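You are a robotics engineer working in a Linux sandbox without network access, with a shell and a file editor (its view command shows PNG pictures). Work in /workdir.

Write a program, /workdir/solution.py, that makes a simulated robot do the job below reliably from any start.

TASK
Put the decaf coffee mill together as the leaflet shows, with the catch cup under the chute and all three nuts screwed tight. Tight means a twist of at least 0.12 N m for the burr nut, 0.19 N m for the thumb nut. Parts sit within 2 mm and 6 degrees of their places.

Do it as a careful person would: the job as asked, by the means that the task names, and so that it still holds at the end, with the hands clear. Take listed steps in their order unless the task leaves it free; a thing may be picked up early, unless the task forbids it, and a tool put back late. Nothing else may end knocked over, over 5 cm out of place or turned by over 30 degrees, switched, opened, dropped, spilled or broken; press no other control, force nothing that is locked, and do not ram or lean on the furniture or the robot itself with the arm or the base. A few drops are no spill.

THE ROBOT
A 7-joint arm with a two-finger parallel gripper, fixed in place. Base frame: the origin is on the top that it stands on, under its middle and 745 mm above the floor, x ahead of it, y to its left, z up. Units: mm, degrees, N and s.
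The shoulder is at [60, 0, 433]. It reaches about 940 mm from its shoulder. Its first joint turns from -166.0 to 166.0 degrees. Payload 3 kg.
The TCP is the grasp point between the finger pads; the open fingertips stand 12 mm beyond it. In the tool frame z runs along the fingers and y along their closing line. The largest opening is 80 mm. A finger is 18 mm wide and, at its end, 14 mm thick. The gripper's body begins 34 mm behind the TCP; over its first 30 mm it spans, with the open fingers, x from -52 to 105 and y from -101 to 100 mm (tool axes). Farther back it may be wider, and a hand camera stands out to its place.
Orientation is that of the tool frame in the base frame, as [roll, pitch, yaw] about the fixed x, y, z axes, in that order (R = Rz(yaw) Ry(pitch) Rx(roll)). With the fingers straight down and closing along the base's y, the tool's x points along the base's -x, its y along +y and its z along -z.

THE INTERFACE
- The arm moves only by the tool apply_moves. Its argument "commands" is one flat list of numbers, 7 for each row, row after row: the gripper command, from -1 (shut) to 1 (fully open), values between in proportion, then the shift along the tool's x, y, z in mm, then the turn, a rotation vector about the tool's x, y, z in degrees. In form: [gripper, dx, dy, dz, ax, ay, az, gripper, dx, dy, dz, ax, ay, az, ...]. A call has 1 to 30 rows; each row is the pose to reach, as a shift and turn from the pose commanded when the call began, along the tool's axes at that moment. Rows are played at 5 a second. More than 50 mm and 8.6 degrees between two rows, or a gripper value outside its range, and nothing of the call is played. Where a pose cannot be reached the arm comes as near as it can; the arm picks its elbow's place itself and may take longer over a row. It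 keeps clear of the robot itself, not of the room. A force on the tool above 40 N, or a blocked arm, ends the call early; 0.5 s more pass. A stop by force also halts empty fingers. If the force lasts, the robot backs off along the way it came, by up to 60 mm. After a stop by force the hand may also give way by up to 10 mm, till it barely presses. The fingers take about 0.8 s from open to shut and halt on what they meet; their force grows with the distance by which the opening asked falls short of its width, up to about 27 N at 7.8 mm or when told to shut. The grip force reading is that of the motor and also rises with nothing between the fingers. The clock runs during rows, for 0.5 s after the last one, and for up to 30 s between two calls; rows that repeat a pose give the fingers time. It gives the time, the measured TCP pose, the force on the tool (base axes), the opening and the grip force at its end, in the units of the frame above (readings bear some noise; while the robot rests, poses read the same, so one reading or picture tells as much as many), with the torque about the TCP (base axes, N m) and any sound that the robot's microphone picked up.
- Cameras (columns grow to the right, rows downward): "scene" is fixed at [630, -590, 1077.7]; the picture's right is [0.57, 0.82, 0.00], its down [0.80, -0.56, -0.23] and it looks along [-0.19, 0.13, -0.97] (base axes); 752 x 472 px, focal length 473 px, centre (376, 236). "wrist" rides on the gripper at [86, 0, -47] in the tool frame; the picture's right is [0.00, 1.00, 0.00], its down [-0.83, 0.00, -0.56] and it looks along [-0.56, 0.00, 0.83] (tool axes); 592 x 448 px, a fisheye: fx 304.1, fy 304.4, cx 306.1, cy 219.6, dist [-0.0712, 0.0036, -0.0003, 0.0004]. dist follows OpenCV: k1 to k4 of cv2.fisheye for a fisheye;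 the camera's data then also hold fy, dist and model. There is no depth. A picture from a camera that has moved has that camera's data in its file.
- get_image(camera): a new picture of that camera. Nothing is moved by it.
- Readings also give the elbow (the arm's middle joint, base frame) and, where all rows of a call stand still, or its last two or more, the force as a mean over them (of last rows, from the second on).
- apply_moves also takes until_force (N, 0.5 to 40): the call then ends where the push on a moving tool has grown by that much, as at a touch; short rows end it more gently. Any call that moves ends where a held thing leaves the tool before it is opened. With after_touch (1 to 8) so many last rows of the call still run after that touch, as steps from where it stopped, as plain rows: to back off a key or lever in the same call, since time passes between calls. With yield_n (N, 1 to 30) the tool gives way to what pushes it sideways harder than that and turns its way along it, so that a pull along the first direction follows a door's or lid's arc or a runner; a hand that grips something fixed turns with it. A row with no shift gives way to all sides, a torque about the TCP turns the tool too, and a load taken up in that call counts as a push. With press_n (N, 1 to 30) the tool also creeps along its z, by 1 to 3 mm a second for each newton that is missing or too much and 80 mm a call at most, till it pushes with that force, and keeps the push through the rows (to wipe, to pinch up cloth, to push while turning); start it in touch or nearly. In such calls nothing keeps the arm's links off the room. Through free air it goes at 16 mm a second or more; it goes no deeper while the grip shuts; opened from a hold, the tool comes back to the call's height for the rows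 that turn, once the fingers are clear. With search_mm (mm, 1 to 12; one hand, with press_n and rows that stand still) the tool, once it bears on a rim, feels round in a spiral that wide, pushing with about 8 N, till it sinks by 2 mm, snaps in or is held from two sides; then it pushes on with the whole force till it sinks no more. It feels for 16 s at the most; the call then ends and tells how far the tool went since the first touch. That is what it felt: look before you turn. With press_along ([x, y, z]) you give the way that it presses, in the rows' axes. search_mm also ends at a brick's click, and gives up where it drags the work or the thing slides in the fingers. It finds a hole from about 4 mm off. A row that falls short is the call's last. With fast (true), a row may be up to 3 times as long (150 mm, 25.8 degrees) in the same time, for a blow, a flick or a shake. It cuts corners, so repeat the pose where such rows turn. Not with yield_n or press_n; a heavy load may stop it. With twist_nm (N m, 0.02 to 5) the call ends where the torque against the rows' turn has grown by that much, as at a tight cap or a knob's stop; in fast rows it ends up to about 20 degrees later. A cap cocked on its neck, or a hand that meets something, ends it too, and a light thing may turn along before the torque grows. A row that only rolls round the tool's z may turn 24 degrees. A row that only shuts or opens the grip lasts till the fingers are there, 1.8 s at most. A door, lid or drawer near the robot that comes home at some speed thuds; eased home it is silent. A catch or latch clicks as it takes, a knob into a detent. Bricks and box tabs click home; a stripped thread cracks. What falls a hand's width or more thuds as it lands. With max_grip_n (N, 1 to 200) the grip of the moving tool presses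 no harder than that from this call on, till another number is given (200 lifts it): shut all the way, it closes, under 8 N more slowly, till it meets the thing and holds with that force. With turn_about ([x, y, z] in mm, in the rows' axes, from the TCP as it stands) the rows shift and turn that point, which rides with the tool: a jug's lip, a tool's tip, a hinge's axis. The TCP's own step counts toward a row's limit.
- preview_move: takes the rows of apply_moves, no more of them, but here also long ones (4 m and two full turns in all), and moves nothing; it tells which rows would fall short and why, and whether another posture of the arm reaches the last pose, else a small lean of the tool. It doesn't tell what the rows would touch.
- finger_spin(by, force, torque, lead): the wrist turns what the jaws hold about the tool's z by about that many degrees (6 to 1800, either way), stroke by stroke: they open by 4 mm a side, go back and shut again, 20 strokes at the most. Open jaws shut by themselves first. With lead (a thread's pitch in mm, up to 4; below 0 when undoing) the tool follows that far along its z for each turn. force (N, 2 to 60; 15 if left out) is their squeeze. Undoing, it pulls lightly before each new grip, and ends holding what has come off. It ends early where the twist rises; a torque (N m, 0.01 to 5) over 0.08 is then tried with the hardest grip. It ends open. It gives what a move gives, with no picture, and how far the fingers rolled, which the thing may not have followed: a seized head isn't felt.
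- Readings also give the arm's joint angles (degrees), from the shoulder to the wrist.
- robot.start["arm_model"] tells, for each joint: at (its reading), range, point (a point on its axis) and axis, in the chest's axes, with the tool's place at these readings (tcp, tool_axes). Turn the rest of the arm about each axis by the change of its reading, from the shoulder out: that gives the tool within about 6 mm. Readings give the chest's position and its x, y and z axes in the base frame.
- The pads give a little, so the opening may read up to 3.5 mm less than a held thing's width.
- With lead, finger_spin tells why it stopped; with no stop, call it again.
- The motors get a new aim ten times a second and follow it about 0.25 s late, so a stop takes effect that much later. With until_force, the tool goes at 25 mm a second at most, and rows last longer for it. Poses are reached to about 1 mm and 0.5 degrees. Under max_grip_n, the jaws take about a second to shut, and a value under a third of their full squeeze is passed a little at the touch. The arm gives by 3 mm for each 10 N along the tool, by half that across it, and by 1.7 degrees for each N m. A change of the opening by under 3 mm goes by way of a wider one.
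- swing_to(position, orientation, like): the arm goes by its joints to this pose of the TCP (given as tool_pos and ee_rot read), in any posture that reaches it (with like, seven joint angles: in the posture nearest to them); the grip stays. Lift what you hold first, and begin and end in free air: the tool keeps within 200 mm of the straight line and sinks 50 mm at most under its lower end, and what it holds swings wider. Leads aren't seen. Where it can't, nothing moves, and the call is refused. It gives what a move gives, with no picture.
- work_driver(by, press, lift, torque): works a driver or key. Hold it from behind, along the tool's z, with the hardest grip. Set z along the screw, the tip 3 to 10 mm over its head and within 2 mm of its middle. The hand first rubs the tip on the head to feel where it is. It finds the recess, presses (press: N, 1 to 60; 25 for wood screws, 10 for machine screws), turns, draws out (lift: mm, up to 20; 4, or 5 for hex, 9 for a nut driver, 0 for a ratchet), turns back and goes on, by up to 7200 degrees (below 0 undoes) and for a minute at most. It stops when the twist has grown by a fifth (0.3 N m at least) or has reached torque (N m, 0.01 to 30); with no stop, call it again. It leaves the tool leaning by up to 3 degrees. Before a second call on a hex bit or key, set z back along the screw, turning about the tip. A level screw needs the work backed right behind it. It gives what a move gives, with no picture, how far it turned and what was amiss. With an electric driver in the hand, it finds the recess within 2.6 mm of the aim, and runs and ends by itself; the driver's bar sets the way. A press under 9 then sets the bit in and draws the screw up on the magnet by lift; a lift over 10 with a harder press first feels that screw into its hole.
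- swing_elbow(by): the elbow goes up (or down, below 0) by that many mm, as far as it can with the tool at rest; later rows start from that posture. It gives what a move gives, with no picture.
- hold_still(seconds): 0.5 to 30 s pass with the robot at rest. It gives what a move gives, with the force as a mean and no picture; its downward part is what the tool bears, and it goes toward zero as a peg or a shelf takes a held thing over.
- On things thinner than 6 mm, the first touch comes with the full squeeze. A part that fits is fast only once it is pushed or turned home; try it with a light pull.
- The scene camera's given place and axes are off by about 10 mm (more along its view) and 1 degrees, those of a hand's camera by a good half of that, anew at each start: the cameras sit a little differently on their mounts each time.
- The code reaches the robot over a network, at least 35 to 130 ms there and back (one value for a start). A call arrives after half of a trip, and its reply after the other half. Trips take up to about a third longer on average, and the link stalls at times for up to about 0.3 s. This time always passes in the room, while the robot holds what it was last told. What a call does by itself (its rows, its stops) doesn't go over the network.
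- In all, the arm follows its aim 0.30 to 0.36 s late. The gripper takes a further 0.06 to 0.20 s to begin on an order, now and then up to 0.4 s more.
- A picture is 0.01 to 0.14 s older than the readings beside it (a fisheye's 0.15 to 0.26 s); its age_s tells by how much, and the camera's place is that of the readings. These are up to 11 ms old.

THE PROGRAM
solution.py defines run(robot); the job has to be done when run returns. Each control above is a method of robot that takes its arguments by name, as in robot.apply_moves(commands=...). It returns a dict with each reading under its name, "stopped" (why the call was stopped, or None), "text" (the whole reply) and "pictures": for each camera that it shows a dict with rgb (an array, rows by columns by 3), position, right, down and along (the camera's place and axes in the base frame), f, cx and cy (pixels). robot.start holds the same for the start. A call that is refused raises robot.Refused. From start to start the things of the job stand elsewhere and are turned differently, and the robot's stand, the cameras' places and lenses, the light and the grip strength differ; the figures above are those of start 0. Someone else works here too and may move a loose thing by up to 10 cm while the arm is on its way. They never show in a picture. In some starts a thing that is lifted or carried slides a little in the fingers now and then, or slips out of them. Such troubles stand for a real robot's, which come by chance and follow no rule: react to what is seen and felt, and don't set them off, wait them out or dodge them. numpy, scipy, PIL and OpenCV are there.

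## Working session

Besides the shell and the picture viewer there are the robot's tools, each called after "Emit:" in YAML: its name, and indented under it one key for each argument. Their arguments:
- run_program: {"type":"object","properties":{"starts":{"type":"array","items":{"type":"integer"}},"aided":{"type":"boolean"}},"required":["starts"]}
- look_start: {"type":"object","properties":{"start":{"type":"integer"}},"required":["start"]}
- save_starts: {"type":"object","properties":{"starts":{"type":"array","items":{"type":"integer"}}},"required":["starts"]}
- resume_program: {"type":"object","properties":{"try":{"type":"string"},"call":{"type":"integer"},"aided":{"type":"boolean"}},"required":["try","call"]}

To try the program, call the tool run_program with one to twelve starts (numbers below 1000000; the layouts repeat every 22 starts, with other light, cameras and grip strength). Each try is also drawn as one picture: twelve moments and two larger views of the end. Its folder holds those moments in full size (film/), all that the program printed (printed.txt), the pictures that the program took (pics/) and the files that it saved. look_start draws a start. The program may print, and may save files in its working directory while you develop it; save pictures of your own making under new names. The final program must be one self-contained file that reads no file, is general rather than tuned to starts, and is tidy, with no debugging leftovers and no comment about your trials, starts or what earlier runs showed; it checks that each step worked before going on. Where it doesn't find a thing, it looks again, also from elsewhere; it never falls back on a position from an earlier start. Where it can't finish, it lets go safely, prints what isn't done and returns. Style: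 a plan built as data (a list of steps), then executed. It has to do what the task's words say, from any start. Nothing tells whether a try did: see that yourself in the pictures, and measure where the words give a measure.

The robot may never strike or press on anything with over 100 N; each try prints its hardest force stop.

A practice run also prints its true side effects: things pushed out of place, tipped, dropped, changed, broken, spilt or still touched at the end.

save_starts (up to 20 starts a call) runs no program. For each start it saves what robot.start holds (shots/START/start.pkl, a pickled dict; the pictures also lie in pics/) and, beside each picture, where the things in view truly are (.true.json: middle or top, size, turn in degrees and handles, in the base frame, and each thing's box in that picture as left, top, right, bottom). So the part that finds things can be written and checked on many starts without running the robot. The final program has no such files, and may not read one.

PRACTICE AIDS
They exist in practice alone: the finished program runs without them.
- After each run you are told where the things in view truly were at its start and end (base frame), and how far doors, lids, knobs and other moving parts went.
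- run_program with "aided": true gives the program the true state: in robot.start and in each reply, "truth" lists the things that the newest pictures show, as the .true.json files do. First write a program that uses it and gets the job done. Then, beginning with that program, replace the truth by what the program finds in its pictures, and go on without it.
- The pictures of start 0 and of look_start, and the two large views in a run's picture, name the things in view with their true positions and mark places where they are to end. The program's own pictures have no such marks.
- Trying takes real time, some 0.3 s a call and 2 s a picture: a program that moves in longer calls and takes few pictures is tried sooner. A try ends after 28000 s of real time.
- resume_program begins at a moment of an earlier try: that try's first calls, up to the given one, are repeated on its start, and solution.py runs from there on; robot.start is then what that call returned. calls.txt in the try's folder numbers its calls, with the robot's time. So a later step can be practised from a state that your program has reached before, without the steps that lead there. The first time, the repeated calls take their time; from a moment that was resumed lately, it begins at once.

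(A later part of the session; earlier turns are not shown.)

Emit:
run_program:
  starts: [110,111,112,113,114,115,116,117,118,119,120]

```text
start 110: the program ran to its end; ended at 1769 s after 598 calls; force stops 0; side effects: none; picture: runs/028_start110/film.png
truly, at the start (base frame, mm): catch cup middle [485.0, -657.0, 38.0], turned 161.0 degrees; sweeper wheel middle [476.0, -523.0, 16.0], turned 22.0 degrees; cone burr middle [475.0, -254.0, 17.0], turned -123.0 degrees; burr chamber middle [315.0, -744.0, 24.0], turned 27.0 degrees; ring burr middle [193.0, -542.0, 23.0], turned 11.0 degrees; bridge plate middle [235.0, -210.0, 28.0], turned 90.0 degrees; spring middle [330.0, -118.0, 35.0], turned -18.0 degrees; spring middle [299.0, -282.0, 35.0], turned 64.0 degrees; hopper middle [245.0, -90.0, 52.0], turned 90.0 degrees; hopper lid middle [366.0, -48.0, 28.0], turned -134.0 degrees; burr nut middle [419.0, -372.0, 20.0], turned 147.0 degrees; thumb nut middle [443.0, -181.0, 19.0], turned 149.0 degrees; thumb nut middle [145.0, -371.0, 7.0], turned 4.0 degrees; coffee mill leaflet middle [-14.0, -544.0, 133.0], turned 84.0 degrees; mill base middle [276.0, -375.0, 100.0], turned 90.0 degrees; blue parts board middle [315.0, -375.0, 14.0], turned 90.0 degrees
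truly, at the end (base frame, mm): catch cup middle [317.0, -375.0, 58.0], turned -17.0 degrees; burr chamber middle [262.0, -375.0, 136.0], turned 91.0 degrees; bridge plate middle [245.0, -375.0, 170.0], turned -91.0 degrees; spring middle [245.0, -332.0, 143.0], turned -37.0 degrees; hopper middle [244.0, -374.0, 206.0], turned 77.0 degrees; hopper lid middle [244.0, -375.0, 254.0], turned 136.0 degrees; thumb nut middle [245.0, -331.0, 181.0], turned 80.0 degrees; thumb nut middle [245.0, -419.0, 181.0], turned -8.0 degrees; mill base middle [276.0, -375.0, 100.0], turned 90.0 degrees; blue parts board middle [315.0, -375.0, 14.0], turned 90.0 degrees
Done: set the catch cup into its ring
Done: slide the sweeper wheel onto the shaft
Done: slide the cone burr onto the shaft
Done: screw the burr nut onto the shaft
Done: set the burr chamber on, its chute over the cup
Done: set the ring burr into the chamber
Done: slide a spring onto the left post
Done: slide a spring onto the right post
Done: slide the bridge plate onto both posts
Done: screw a thumb nut onto the left post
Done: screw a thumb nut onto the right post
Done: set the hopper into the bridge plate
Done: put the lid on the hopper

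start 111: the program ran to its end; ended at 1858 s after 574 calls; force stops 0; side effects: none; picture: runs/028_start111/film.png
truly, at the start (base frame, mm): catch cup middle [628.0, -126.0, 43.0], turned -167.0 degrees; sweeper wheel middle [526.0, 51.0, 20.0], turned 159.0 degrees; cone burr middle [527.0, -218.0, 22.0], turned -17.0 degrees; burr chamber middle [716.0, -33.0, 23.0], turned -142.0 degrees; ring burr middle [732.0, -308.0, 19.0], turned 171.0 degrees; bridge plate middle [315.0, 18.0, 28.0], turned 135.0 degrees; spring middle [588.0, -59.0, 35.0], turned 102.0 degrees; spring middle [258.0, -57.0, 23.0], turned -177.0 degrees; hopper middle [238.0, 246.0, 40.0], turned 154.0 degrees; hopper lid middle [397.0, 212.0, 28.0], turned -84.0 degrees; burr nut middle [791.0, -257.0, 8.0], turned -144.0 degrees; thumb nut middle [489.0, 102.0, 19.0], turned -46.0 degrees; thumb nut middle [419.0, 18.0, 19.0], turned 138.0 degrees
truly, at the end (base frame, mm): catch cup middle [489.0, -42.0, 58.0], turned -123.0 degrees; burr chamber middle [450.0, -79.0, 136.0], turned 135.0 degrees; ring burr middle [439.0, -91.0, 155.0], turned 2.0 degrees; bridge plate middle [439.0, -92.0, 170.0], turned 135.0 degrees; hopper middle [438.0, -92.0, 206.0], turned -116.0 degrees; hopper lid middle [439.0, -93.0, 254.0], turned 80.0 degrees; thumb nut middle [407.0, -61.0, 181.0], turned -20.0 degrees; thumb nut middle [469.0, -123.0, 181.0], turned 44.0 degrees; mill base middle [460.0, -70.0, 100.0], turned 135.0 degrees; blue parts board middle [488.0, -42.0, 14.0], turned 135.0 degrees; coffee mill leaflet middle [367.0, -355.0, 133.0], turned 145.0 degrees
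Done: set the catch cup into its ring
Done: slide the sweeper wheel onto the shaft
Done: slide the cone burr onto the shaft
Done: screw the burr nut onto the shaft
Done: set the burr chamber on, its chute over the cup
Done: set the ring burr into the chamber
Done: slide a spring onto the left post
Done: slide a spring onto the right post
Done: slide the bridge plate onto both posts
Done: screw a thumb nut onto the left post
Done: screw a thumb nut onto the right post
Done: set the hopper into the bridge plate
Done: put the lid on the hopper

start 112: the program ran to its end; ended at 1547 s after 523 calls; force stops 0; side effects: none; picture: runs/028_start112/film.png
truly, at the start (base frame, mm): catch cup middle [588.0, -238.0, 43.0], turned 70.0 degrees; sweeper wheel middle [397.0, -126.0, 20.0], turned 134.0 degrees; cone burr middle [586.0, -9.0, 22.0], turned -112.0 degrees; burr chamber middle [679.0, -49.0, 28.0], turned 61.0 degrees; ring burr middle [474.0, -156.0, 23.0], turned 85.0 degrees; bridge plate middle [244.0, 88.0, 28.0], turned 135.0 degrees; spring middle [218.0, 238.0, 35.0], turned 179.0 degrees; spring middle [278.0, 346.0, 35.0], turned 124.0 degrees; hopper middle [360.0, 145.0, 52.0], turned -105.0 degrees; hopper lid middle [207.0, 329.0, 24.0], turned 44.0 degrees; burr nut middle [462.0, 108.0, 20.0], turned -173.0 degrees; thumb nut middle [544.0, 54.0, 19.0], turned 72.0 degrees; thumb nut middle [447.0, 177.0, 19.0], turned 39.0 degrees; coffee mill leaflet middle [336.0, -368.0, 133.0], turned 151.0 degrees; mill base middle [390.0, 1.0, 100.0], turned 135.0 degrees; blue parts board middle [417.0, 28.0, 14.0], turned 135.0 degrees
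truly, at the end (base frame, mm): catch cup middle [419.0, 29.0, 58.0], turned 147.0 degrees; burr chamber middle [380.0, -8.0, 136.0], turned 135.0 degrees; bridge plate middle [368.0, -21.0, 170.0], turned 134.0 degrees; hopper middle [367.0, -21.0, 206.0], turned -150.0 degrees; hopper lid middle [368.0, -21.0, 254.0], turned 88.0 degrees; thumb nut middle [337.0, 10.0, 181.0], turned 62.0 degrees; thumb nut middle [399.0, -52.0, 181.0], turned 87.0 degrees; mill base middle [390.0, 1.0, 100.0], turned 135.0 degrees; blue parts board middle [417.0, 28.0, 14.0], turned 135.0 degrees; coffee mill leaflet middle [336.0, -368.0, 133.0], turned 151.0 degrees
Done: set the catch cup into its ring
Done: slide the sweeper wheel onto the shaft
Done: slide the cone burr onto the shaft
Done: screw the burr nut onto the shaft
Done: set the burr chamber on, its chute over the cup
Done: set the ring burr into the chamber
Done: slide a spring onto the left post
Done: slide a spring onto the right post
Done: slide the bridge plate onto both posts
Done: screw a thumb nut onto the left post
Done: screw a thumb nut onto the right post
Done: set the hopper into the bridge plate
Done: put the lid on the hopper

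start 113: the program ran to its end; ended at 1633 s after 571 calls; force stops 0; side effects: none; picture: runs/028_start113/film.png
truly, at the start (base frame, mm): catch cup middle [488.0, -148.0, 43.0], turned -113.0 degrees; sweeper wheel middle [603.0, 117.0, 20.0], turned 173.0 degrees; cone burr middle [710.0, 49.0, 10.0], turned 45.0 degrees; burr chamber middle [627.0, -181.0, 28.0], turned 18.0 degrees; ring burr middle [764.0, -30.0, 20.0], turned 57.0 degrees; bridge plate middle [244.0, 159.0, 28.0], turned 135.0 degrees; spring middle [353.0, -40.0, 35.0], turned 95.0 degrees; spring middle [404.0, 358.0, 7.0], turned 131.0 degrees; hopper middle [486.0, 230.0, 52.0], turned 79.0 degrees; hopper lid middle [339.0, 245.0, 28.0], turned -137.0 degrees; burr nut middle [651.0, -61.0, 20.0], turned -145.0 degrees; thumb nut middle [199.0, 268.0, 19.0], turned -43.0 degrees; thumb nut middle [148.0, 304.0, 19.0], turned 113.0 degrees; mill base middle [390.0, 71.0, 100.0], turned 135.0 degrees; blue parts board middle [417.0, 99.0, 14.0], turned 135.0 degrees
truly, at the end (base frame, mm): catch cup middle [419.0, 101.0, 58.0], turned -54.0 degrees; burr chamber middle [381.0, 62.0, 136.0], turned 134.0 degrees; bridge plate middle [368.0, 50.0, 170.0], turned 134.0 degrees; hopper middle [369.0, 50.0, 206.0], turned 64.0 degrees; hopper lid middle [369.0, 50.0, 254.0], turned 13.0 degrees; thumb nut middle [337.0, 81.0, 181.0], turned -40.0 degrees; thumb nut middle [399.0, 19.0, 181.0], turned 97.0 degrees; mill base middle [390.0, 72.0, 100.0], turned 135.0 degrees; blue parts board middle [417.0, 99.0, 14.0], turned 135.0 degrees; coffee mill leaflet middle [361.0, -276.0, 133.0], turned 141.0 degrees
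Done: set the catch cup into its ring
Done: slide the sweeper wheel onto the shaft
Trouble: the cone burr is no longer where it was
Done: slide the cone burr onto the shaft
Done: screw the burr nut onto the shaft
Done: set the burr chamber on, its chute over the cup
Done: set the ring burr into the chamber
Done: slide a spring onto the left post
Done: slide a spring onto the right post
Done: slide the bridge plate onto both posts
Done: screw a thumb nut onto the left post
Done: screw a thumb nut onto the right post
Done: set the hopper into the bridge plate
Done: put the lid on the hopper

start 114: the program ran to its end; ended at 1548 s after 577 calls; force stops 0; side effects: none; picture: runs/028_start114/film.png
truly, at the start (base frame, mm): catch cup middle [769.0, -3.0, 37.0], turned 31.0 degrees; sweeper wheel middle [662.0, 34.0, 20.0], turned 78.0 degrees; cone burr middle [607.0, -151.0, 22.0], turned -163.0 degrees; burr chamber middle [712.0, -100.0, 28.0], turned 135.0 degrees; ring burr middle [698.0, -276.0, 23.0], turned 27.0 degrees; bridge plate middle [350.0, 53.0, 28.0], turned 135.0 degrees; spring middle [514.0, 199.0, 35.0], turned -158.0 degrees; spring middle [467.0, 82.0, 35.0], turned -164.0 degrees; hopper middle [230.0, 236.0, 40.0], turned 173.0 degrees; hopper lid middle [359.0, 191.0, 28.0], turned 117.0 degrees; burr nut middle [832.0, -216.0, 8.0], turned -16.0 degrees; thumb nut middle [566.0, 134.0, 19.0], turned 107.0 degrees; thumb nut middle [409.0, 260.0, 19.0], turned -93.0 degrees
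truly, at the end (base frame, mm): catch cup middle [524.0, -7.0, 58.0], turned -164.0 degrees; burr chamber middle [487.0, -44.0, 136.0], turned 134.0 degrees; bridge plate middle [474.0, -56.0, 170.0], turned -45.0 degrees; hopper middle [474.0, -57.0, 206.0], turned -68.0 degrees; hopper lid middle [473.0, -57.0, 254.0], turned 23.0 degrees; thumb nut middle [505.0, -88.0, 181.0], turned -90.0 degrees; thumb nut middle [443.0, -25.0, 181.0], turned 46.0 degrees; mill base middle [496.0, -35.0, 100.0], turned 135.0 degrees; blue parts board middle [523.0, -7.0, 14.0], turned 135.0 degrees
Done: set the catch cup into its ring
Done: slide the sweeper wheel onto the shaft
Done: slide the cone burr onto the shaft
Done: screw the burr nut onto the shaft
Done: set the burr chamber on, its chute over the cup
Done: set the ring burr into the chamber
Done: slide a spring onto the left post
Done: slide a spring onto the right post
Done: slide the bridge plate onto both posts
Done: screw a thumb nut onto the left post
Done: screw a thumb nut onto the right post
Done: set the hopper into the bridge plate
Trouble: the held thing left the tool
Done: put the lid on the hopper

start 115: the program ran to its end; ended at 2029 s after 835 calls; force stops 0; side effects: none; picture: runs/028_start115/film.png
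truly, at the start (base frame, mm): catch cup middle [758.0, -297.0, 26.0], turned -136.0 degrees; sweeper wheel middle [508.0, 113.0, 20.0], turned 76.0 degrees; cone burr middle [467.0, -193.0, 22.0], turned -103.0 degrees; burr chamber middle [685.0, -110.0, 28.0], turned 101.0 degrees; ring burr middle [632.0, 60.0, 13.0], turned -76.0 degrees; bridge plate middle [279.0, 53.0, 28.0], turned 135.0 degrees; spring middle [373.0, 248.0, 35.0], turned -175.0 degrees; spring middle [621.0, -29.0, 35.0], turned -53.0 degrees; hopper middle [284.0, 209.0, 52.0], turned -5.0 degrees; hopper lid middle [200.0, 273.0, 18.0], turned -99.0 degrees; burr nut middle [529.0, -232.0, 20.0], turned -101.0 degrees; thumb nut middle [440.0, 258.0, 7.0], turned -153.0 degrees; thumb nut middle [573.0, 0.0, 19.0], turned -151.0 degrees; mill base middle [425.0, -34.0, 100.0], turned 135.0 degrees; blue parts board middle [453.0, -7.0, 14.0], turned 135.0 degrees; coffee mill leaflet middle [386.0, -385.0, 133.0], turned 149.0 degrees
truly, at the end (base frame, mm): catch cup middle [455.0, -6.0, 58.0], turned 100.0 degrees; burr chamber middle [415.0, -44.0, 136.0], turned 134.0 degrees; ring burr middle [403.0, -56.0, 155.0], turned -130.0 degrees; bridge plate middle [403.0, -56.0, 170.0], turned 135.0 degrees; spring middle [434.0, -87.0, 143.0], turned 51.0 degrees; hopper middle [403.0, -56.0, 206.0], turned -19.0 degrees; hopper lid middle [403.0, -57.0, 254.0], turned 126.0 degrees; thumb nut middle [372.0, -25.0, 181.0], turned 106.0 degrees; thumb nut middle [434.0, -88.0, 181.0], turned -114.0 degrees; mill base middle [425.0, -35.0, 100.0], turned 135.0 degrees; blue parts board middle [453.0, -7.0, 14.0], turned 135.0 degrees
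Trouble: the catch cup slipped out of the fingers
Done: set the catch cup into its ring
Done: slide the sweeper wheel onto the shaft
Trouble: the cone burr is no longer where it was
Done: slide the cone burr onto the shaft
Trouble: the held thing left the tool
Done: screw the burr nut onto the shaft
Done: set the burr chamber on, its chute over the cup
Done: set the ring burr into the chamber
Done: slide a spring onto the left post
Done: slide a spring onto the right post
Done: slide the bridge plate onto both posts
Done: screw a thumb nut onto the left post
Done: screw a thumb nut onto the right post
Done: set the hopper into the bridge plate
Trouble: the held thing left the tool
Done: put the lid on the hopper

start 116: the program ran to its end; ended at 1668 s after 608 calls; force stops 0; side effects: none; picture: runs/028_start116/film.png
truly, at the start (base frame, mm): catch cup middle [551.0, -132.0, 43.0], turned 111.0 degrees; sweeper wheel middle [806.0, -124.0, 20.0], turned 34.0 degrees; cone burr middle [373.0, 122.0, 22.0], turned -18.0 degrees; burr chamber middle [731.0, 30.0, 22.0], turned 53.0 degrees; ring burr middle [727.0, -222.0, 23.0], turned 20.0 degrees; bridge plate middle [315.0, 88.0, 28.0], turned 135.0 degrees; spring middle [448.0, 129.0, 35.0], turned -40.0 degrees; spring middle [632.0, 116.0, 23.0], turned -178.0 degrees; hopper middle [435.0, 228.0, 52.0], turned 124.0 degrees; hopper lid middle [309.0, 308.0, 28.0], turned 118.0 degrees; burr nut middle [591.0, 197.0, 8.0], turned -23.0 degrees; thumb nut middle [508.0, 177.0, 19.0], turned -148.0 degrees; thumb nut middle [662.0, 81.0, 10.0], turned 56.0 degrees; coffee mill leaflet middle [367.0, -299.0, 133.0], turned 135.0 degrees; mill base middle [460.0, 1.0, 100.0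], turned 135.0 degrees; blue parts board middle [488.0, 28.0, 14.0], turned 135.0 degrees
truly, at the end (base frame, mm): catch cup middle [489.0, 29.0, 58.0], turned 156.0 degrees; burr chamber middle [451.0, -9.0, 136.0], turned 134.0 degrees; ring burr middle [439.0, -21.0, 155.0], turned -55.0 degrees; bridge plate middle [439.0, -21.0, 170.0], turned -45.0 degrees; hopper middle [439.0, -22.0, 206.0], turned -56.0 degrees; hopper lid middle [439.0, -22.0, 254.0], turned -152.0 degrees; thumb nut middle [469.0, -53.0, 181.0], turned 155.0 degrees; thumb nut middle [407.0, 10.0, 181.0], turned -41.0 degrees; mill base middle [460.0, 1.0, 100.0], turned 135.0 degrees; blue parts board middle [488.0, 28.0, 14.0], turned 135.0 degrees; coffee mill leaflet middle [367.0, -299.0, 133.0], turned 135.0 degrees
Done: set the catch cup into its ring
Done: slide the sweeper wheel onto the shaft
Done: slide the cone burr onto the shaft
Done: screw the burr nut onto the shaft
Done: set the burr chamber on, its chute over the cup
Done: set the ring burr into the chamber
Done: slide a spring onto the left post
Done: slide a spring onto the right post
Done: slide the bridge plate onto both posts
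Done: screw a thumb nut onto the left post
Done: screw a thumb nut onto the right post
Done: set the hopper into the bridge plate
Done: put the lid on the hopper

start 117: the program ran to its end; ended at 1625 s after 569 calls; force stops 0; side effects: none; picture: runs/028_start117/film.png
truly, at the start (base frame, mm): catch cup middle [731.0, 348.0, 43.0], turned -142.0 degrees; sweeper wheel middle [521.0, 481.0, 15.0], turned -73.0 degrees; cone burr middle [307.0, 441.0, 22.0], turned 80.0 degrees; burr chamber middle [625.0, 383.0, 28.0], turned 180.0 degrees; ring burr middle [695.0, 253.0, 23.0], turned 167.0 degrees; bridge plate middle [260.0, 235.0, 28.0], turned 180.0 degrees; spring middle [391.0, 457.0, 35.0], turned -94.0 degrees; spring middle [304.0, 488.0, 23.0], turned -125.0 degrees; hopper middle [275.0, 141.0, 41.0], turned 14.0 degrees; hopper lid middle [197.0, 405.0, 28.0], turned -5.0 degrees; burr nut middle [652.0, 183.0, 20.0], turned 165.0 degrees; thumb nut middle [62.0, 323.0, 7.0], turned -49.0 degrees; thumb nut middle [360.0, 153.0, 10.0], turned -153.0 degrees; coffee mill leaflet middle [675.0, 25.0, 133.0], turned -175.0 degrees; mill base middle [425.0, 276.0, 100.0], turned 180.0 degrees; blue parts board middle [425.0, 315.0, 14.0], turned 180.0 degrees
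truly, at the end (base frame, mm): catch cup middle [425.0, 317.0, 58.0], turned -97.0 degrees; burr chamber middle [426.0, 262.0, 136.0], turned -180.0 degrees; ring burr middle [425.0, 245.0, 155.0], turned -149.0 degrees; bridge plate middle [425.0, 245.0, 170.0], turned -1.0 degrees; hopper middle [425.0, 245.0, 206.0], turned -5.0 degrees; hopper lid middle [426.0, 245.0, 254.0], turned 55.0 degrees; thumb nut middle [381.0, 245.0, 181.0], turned -33.0 degrees; thumb nut middle [469.0, 245.0, 181.0], turned 138.0 degrees; mill base middle [425.0, 276.0, 100.0], turned 180.0 degrees; blue parts board middle [425.0, 315.0, 14.0], turned 180.0 degrees; coffee mill leaflet middle [675.0, 25.0, 133.0], turned -175.0 degrees
Done: set the catch cup into its ring
Done: slide the sweeper wheel onto the shaft
Done: slide the cone burr onto the shaft
Done: screw the burr nut onto the shaft
Done: set the burr chamber on, its chute over the cup
Done: set the ring burr into the chamber
Done: slide a spring onto the left post
Done: slide a spring onto the right post
Done: slide the bridge plate onto both posts
Done: screw a thumb nut onto the left post
Done: screw a thumb nut onto the right post
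Done: set the hopper into the bridge plate
Done: put the lid on the hopper

start 118: the program ran to its end; ended at 2099 s after 654 calls; force stops 0; side effects: none; picture: runs/028_start118/film.png
truly, at the start (base frame, mm): catch cup middle [576.0, -217.0, 43.0], turned -54.0 degrees; sweeper wheel middle [467.0, -138.0, 20.0], turned -106.0 degrees; cone burr middle [431.0, -22.0, 22.0], turned -39.0 degrees; burr chamber middle [598.0, -57.0, 28.0], turned 151.0 degrees; ring burr middle [666.0, -181.0, 13.0], turned -57.0 degrees; bridge plate middle [209.0, 124.0, 28.0], turned 135.0 degrees; spring middle [367.0, 250.0, 35.0], turned 149.0 degrees; spring middle [508.0, 162.0, 23.0], turned 144.0 degrees; hopper middle [146.0, 257.0, 52.0], turned 118.0 degrees; hopper lid middle [243.0, 378.0, 28.0], turned 19.0 degrees; burr nut middle [317.0, 166.0, 20.0], turned 2.0 degrees; thumb nut middle [179.0, 22.0, 7.0], turned -100.0 degrees; thumb nut middle [472.0, 123.0, 19.0], turned -81.0 degrees
truly, at the end (base frame, mm): catch cup middle [383.0, 64.0, 58.0], turned 20.0 degrees; burr chamber middle [345.0, 26.0, 136.0], turned 135.0 degrees; ring burr middle [332.0, 14.0, 155.0], turned 162.0 degrees; bridge plate middle [333.0, 14.0, 170.0], turned -45.0 degrees; hopper middle [333.0, 14.0, 206.0], turned 43.0 degrees; hopper lid middle [333.0, 15.0, 254.0], turned -42.0 degrees; thumb nut middle [363.0, -17.0, 181.0], turned 69.0 degrees; thumb nut middle [301.0, 46.0, 181.0], turned 5.0 degrees; mill base middle [354.0, 36.0, 100.0], turned 135.0 degrees; coffee mill leaflet middle [286.0, -246.0, 133.0], turned 133.0 degrees; blue parts board middle [382.0, 64.0, 14.0], turned 135.0 degrees
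Trouble: the fingers missed the thumb nut
Done: set the catch cup into its ring
Done: slide the sweeper wheel onto the shaft
Done: slide the cone burr onto the shaft
Done: screw the burr nut onto the shaft
Done: set the burr chamber on, its chute over the cup
Done: set the ring burr into the chamber
Done: slide a spring onto the left post
Done: slide a spring onto the right post
Done: slide the bridge plate onto both posts
Done: screw a thumb nut onto the left post
Done: screw a thumb nut onto the right post
Done: set the hopper into the bridge plate
Done: put the lid on the hopper

start 119: the program ran to its end; ended at 1690 s after 614 calls; force stops 0; side effects: none; picture: runs/028_start119/film.png
truly, at the start (base frame, mm): catch cup middle [589.0, -292.0, 43.0], turned 145.0 degrees; sweeper wheel middle [526.0, 126.0, 20.0], turned 147.0 degrees; cone burr middle [670.0, -18.0, 22.0], turned 121.0 degrees; burr chamber middle [657.0, -222.0, 28.0], turned 52.0 degrees; ring burr middle [813.0, -245.0, 13.0], turned 150.0 degrees; bridge plate middle [315.0, 18.0, 28.0], turned 135.0 degrees; spring middle [586.0, -46.0, 35.0], turned 172.0 degrees; spring middle [342.0, -122.0, 23.0], turned 137.0 degrees; hopper middle [430.0, 151.0, 52.0], turned 63.0 degrees; hopper lid middle [288.0, 231.0, 28.0], turned 47.0 degrees; burr nut middle [753.0, -99.0, 20.0], turned -129.0 degrees; thumb nut middle [484.0, -202.0, 19.0], turned -66.0 degrees; thumb nut middle [487.0, 196.0, 7.0], turned -135.0 degrees; coffee mill leaflet middle [400.0, -435.0, 133.0], turned 115.0 degrees; mill base middle [460.0, -70.0, 100.0], turned 135.0 degrees
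truly, at the end (base frame, mm): catch cup middle [490.0, -41.0, 58.0], turned -155.0 degrees; burr chamber middle [451.0, -79.0, 136.0], turned 134.0 degrees; ring burr middle [438.0, -91.0, 155.0], turned -16.0 degrees; bridge plate middle [439.0, -91.0, 170.0], turned 135.0 degrees; spring middle [469.0, -123.0, 143.0], turned -133.0 degrees; hopper middle [439.0, -92.0, 206.0], turned 3.0 degrees; hopper lid middle [439.0, -92.0, 254.0], turned 76.0 degrees; thumb nut middle [469.0, -123.0, 181.0], turned -89.0 degrees; thumb nut middle [407.0, -61.0, 181.0], turned 16.0 degrees; mill base middle [460.0, -70.0, 100.0], turned 135.0 degrees; blue parts board middle [488.0, -42.0, 14.0], turned 135.0 degrees
Done: set the catch cup into its ring
Done: slide the sweeper wheel onto the shaft
Done: slide the cone burr onto the shaft
Done: screw the burr nut onto the shaft
Done: set the burr chamber on, its chute over the cup
Done: set the ring burr into the chamber
Done: slide a spring onto the left post
Done: slide a spring onto the right post
Done: slide the bridge plate onto both posts
Done: screw a thumb nut onto the left post
Done: screw a thumb nut onto the right post
Done: set the hopper into the bridge plate
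Done: put the lid on the hopper

start 120: the program ran to its end; ended at 1427 s after 507 calls; force stops 0; side effects: none; picture: runs/028_start120/film.png
truly, at the start (base frame, mm): catch cup middle [805.0, -193.0, 31.0], turned -22.0 degrees; sweeper wheel middle [648.0, 106.0, 14.0], turned -62.0 degrees; cone burr middle [583.0, 67.0, 22.0], turned 149.0 degrees; burr chamber middle [687.0, -16.0, 28.0], turned 56.0 degrees; ring burr middle [600.0, -247.0, 23.0], turned -86.0 degrees; bridge plate middle [315.0, 89.0, 28.0], turned 135.0 degrees; spring middle [463.0, -156.0, 35.0], turned 124.0 degrees; spring middle [425.0, 203.0, 35.0], turned -158.0 degrees; hopper middle [237.0, 180.0, 52.0], turned 135.0 degrees; hopper lid middle [411.0, 305.0, 28.0], turned -78.0 degrees; burr nut middle [680.0, -102.0, 20.0], turned -83.0 degrees; thumb nut middle [246.0, 317.0, 7.0], turned -176.0 degrees; thumb nut middle [573.0, 174.0, 10.0], turned -145.0 degrees; mill base middle [460.0, 1.0, 100.0], turned 135.0 degrees; coffee mill leaflet middle [401.0, -350.0, 133.0], turned 143.0 degrees; blue parts board middle [488.0, 28.0, 14.0], turned 135.0 degrees
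truly, at the end (base frame, mm): catch cup middle [490.0, 29.0, 58.0], turned -157.0 degrees; burr chamber middle [451.0, -9.0, 136.0], turned 135.0 degrees; bridge plate middle [439.0, -21.0, 170.0], turned 135.0 degrees; hopper middle [438.0, -21.0, 206.0], turned 105.0 degrees; hopper lid middle [438.0, -21.0, 254.0], turned 132.0 degrees; thumb nut middle [407.0, 10.0, 181.0], turned 177.0 degrees; thumb nut middle [469.0, -52.0, 181.0], turned 51.0 degrees; mill base middle [460.0, 1.0, 100.0], turned 135.0 degrees; blue parts board middle [488.0, 28.0, 14.0], turned 135.0 degrees; coffee mill leaflet middle [401.0, -350.0, 133.0], turned 143.0 degrees
Done: set the catch cup into its ring
Done: slide the sweeper wheel onto the shaft
Done: slide the cone burr onto the shaft
Done: screw the burr nut onto the shaft
Done: set the burr chamber on, its chute over the cup
Done: set the ring burr into the chamber
Done: slide a spring onto the left post
Done: slide a spring onto the right post
Done: slide the bridge plate onto both posts
Done: screw a thumb nut onto the left post
Done: screw a thumb nut onto the right post
Done: set the hopper into the bridge plate
Done: put the lid on the hopper
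```

View /workdir/runs/028_start115/film.png

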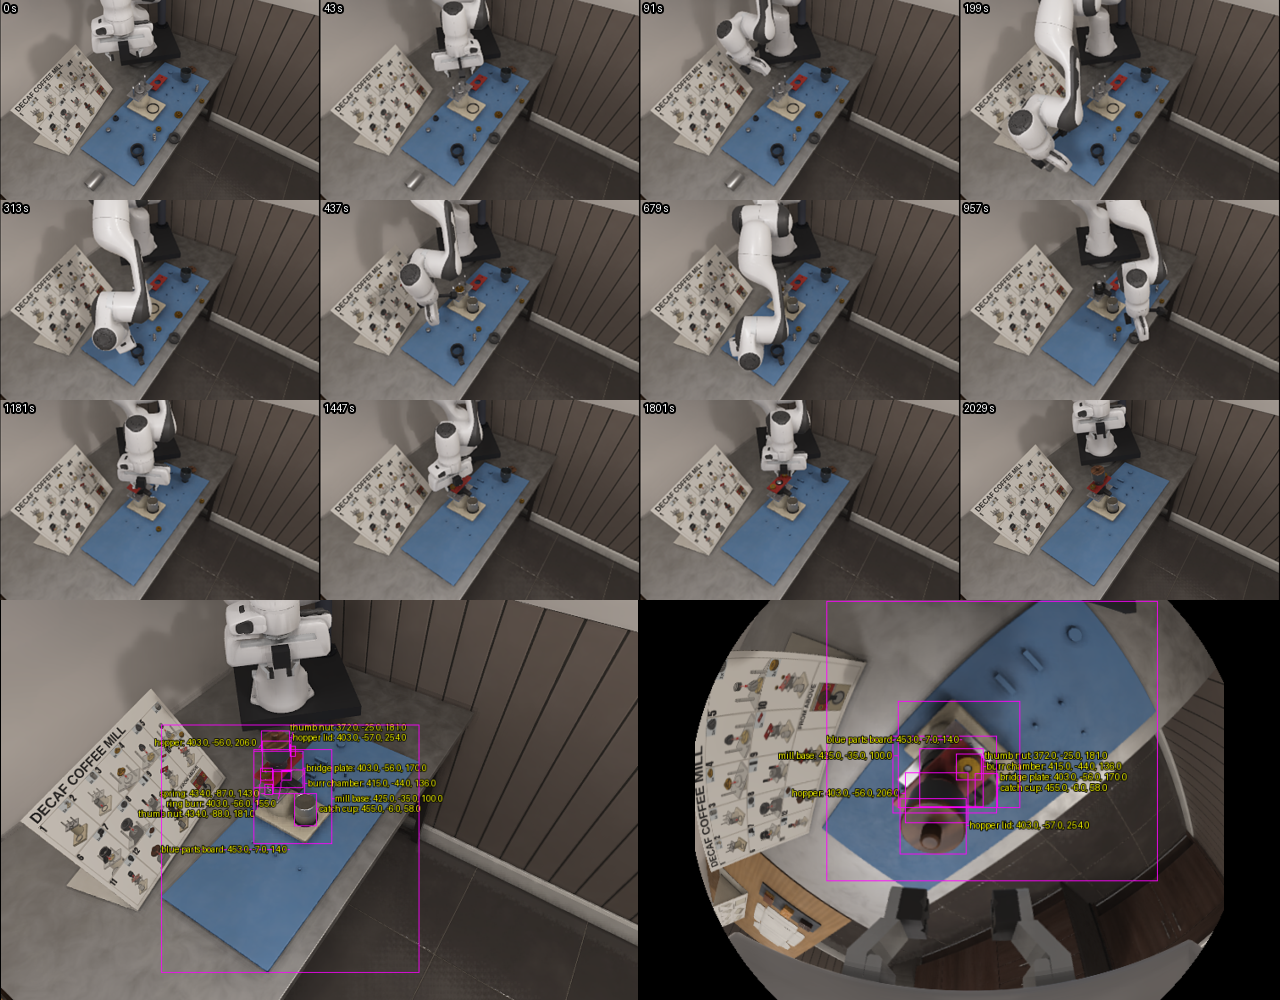

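```bash
cd /workdir; df -h . | tail -1; du -sh runs; for s in runs/028_*; do echo $s $(grep -c finger_spin $s/calls.txt); done; ls runs/028_start115 runs/028_start115/film
```

```text
/dev/vda        252G  4.2G   77G   6% /
2.7G	runs
runs/028_start110 12
runs/028_start111 14
runs/028_start112 12
runs/028_start113 12
runs/028_start114 12
runs/028_start115 12
runs/028_start116 12
runs/028_start117 12
runs/028_start118 13
runs/028_start119 12
runs/028_start120 12
runs/028_start115:
calls.txt
film
film.png
pics
printed.txt
solution.py

runs/028_start115/film:
00_0s.png
01_43s.png
02_91s.png
03_199s.png
04_313s.png
05_437s.png
06_679s.png
07_957s.png
08_1181s.png
09_1447s.png
10_1801s.png
11_2029s.png
```

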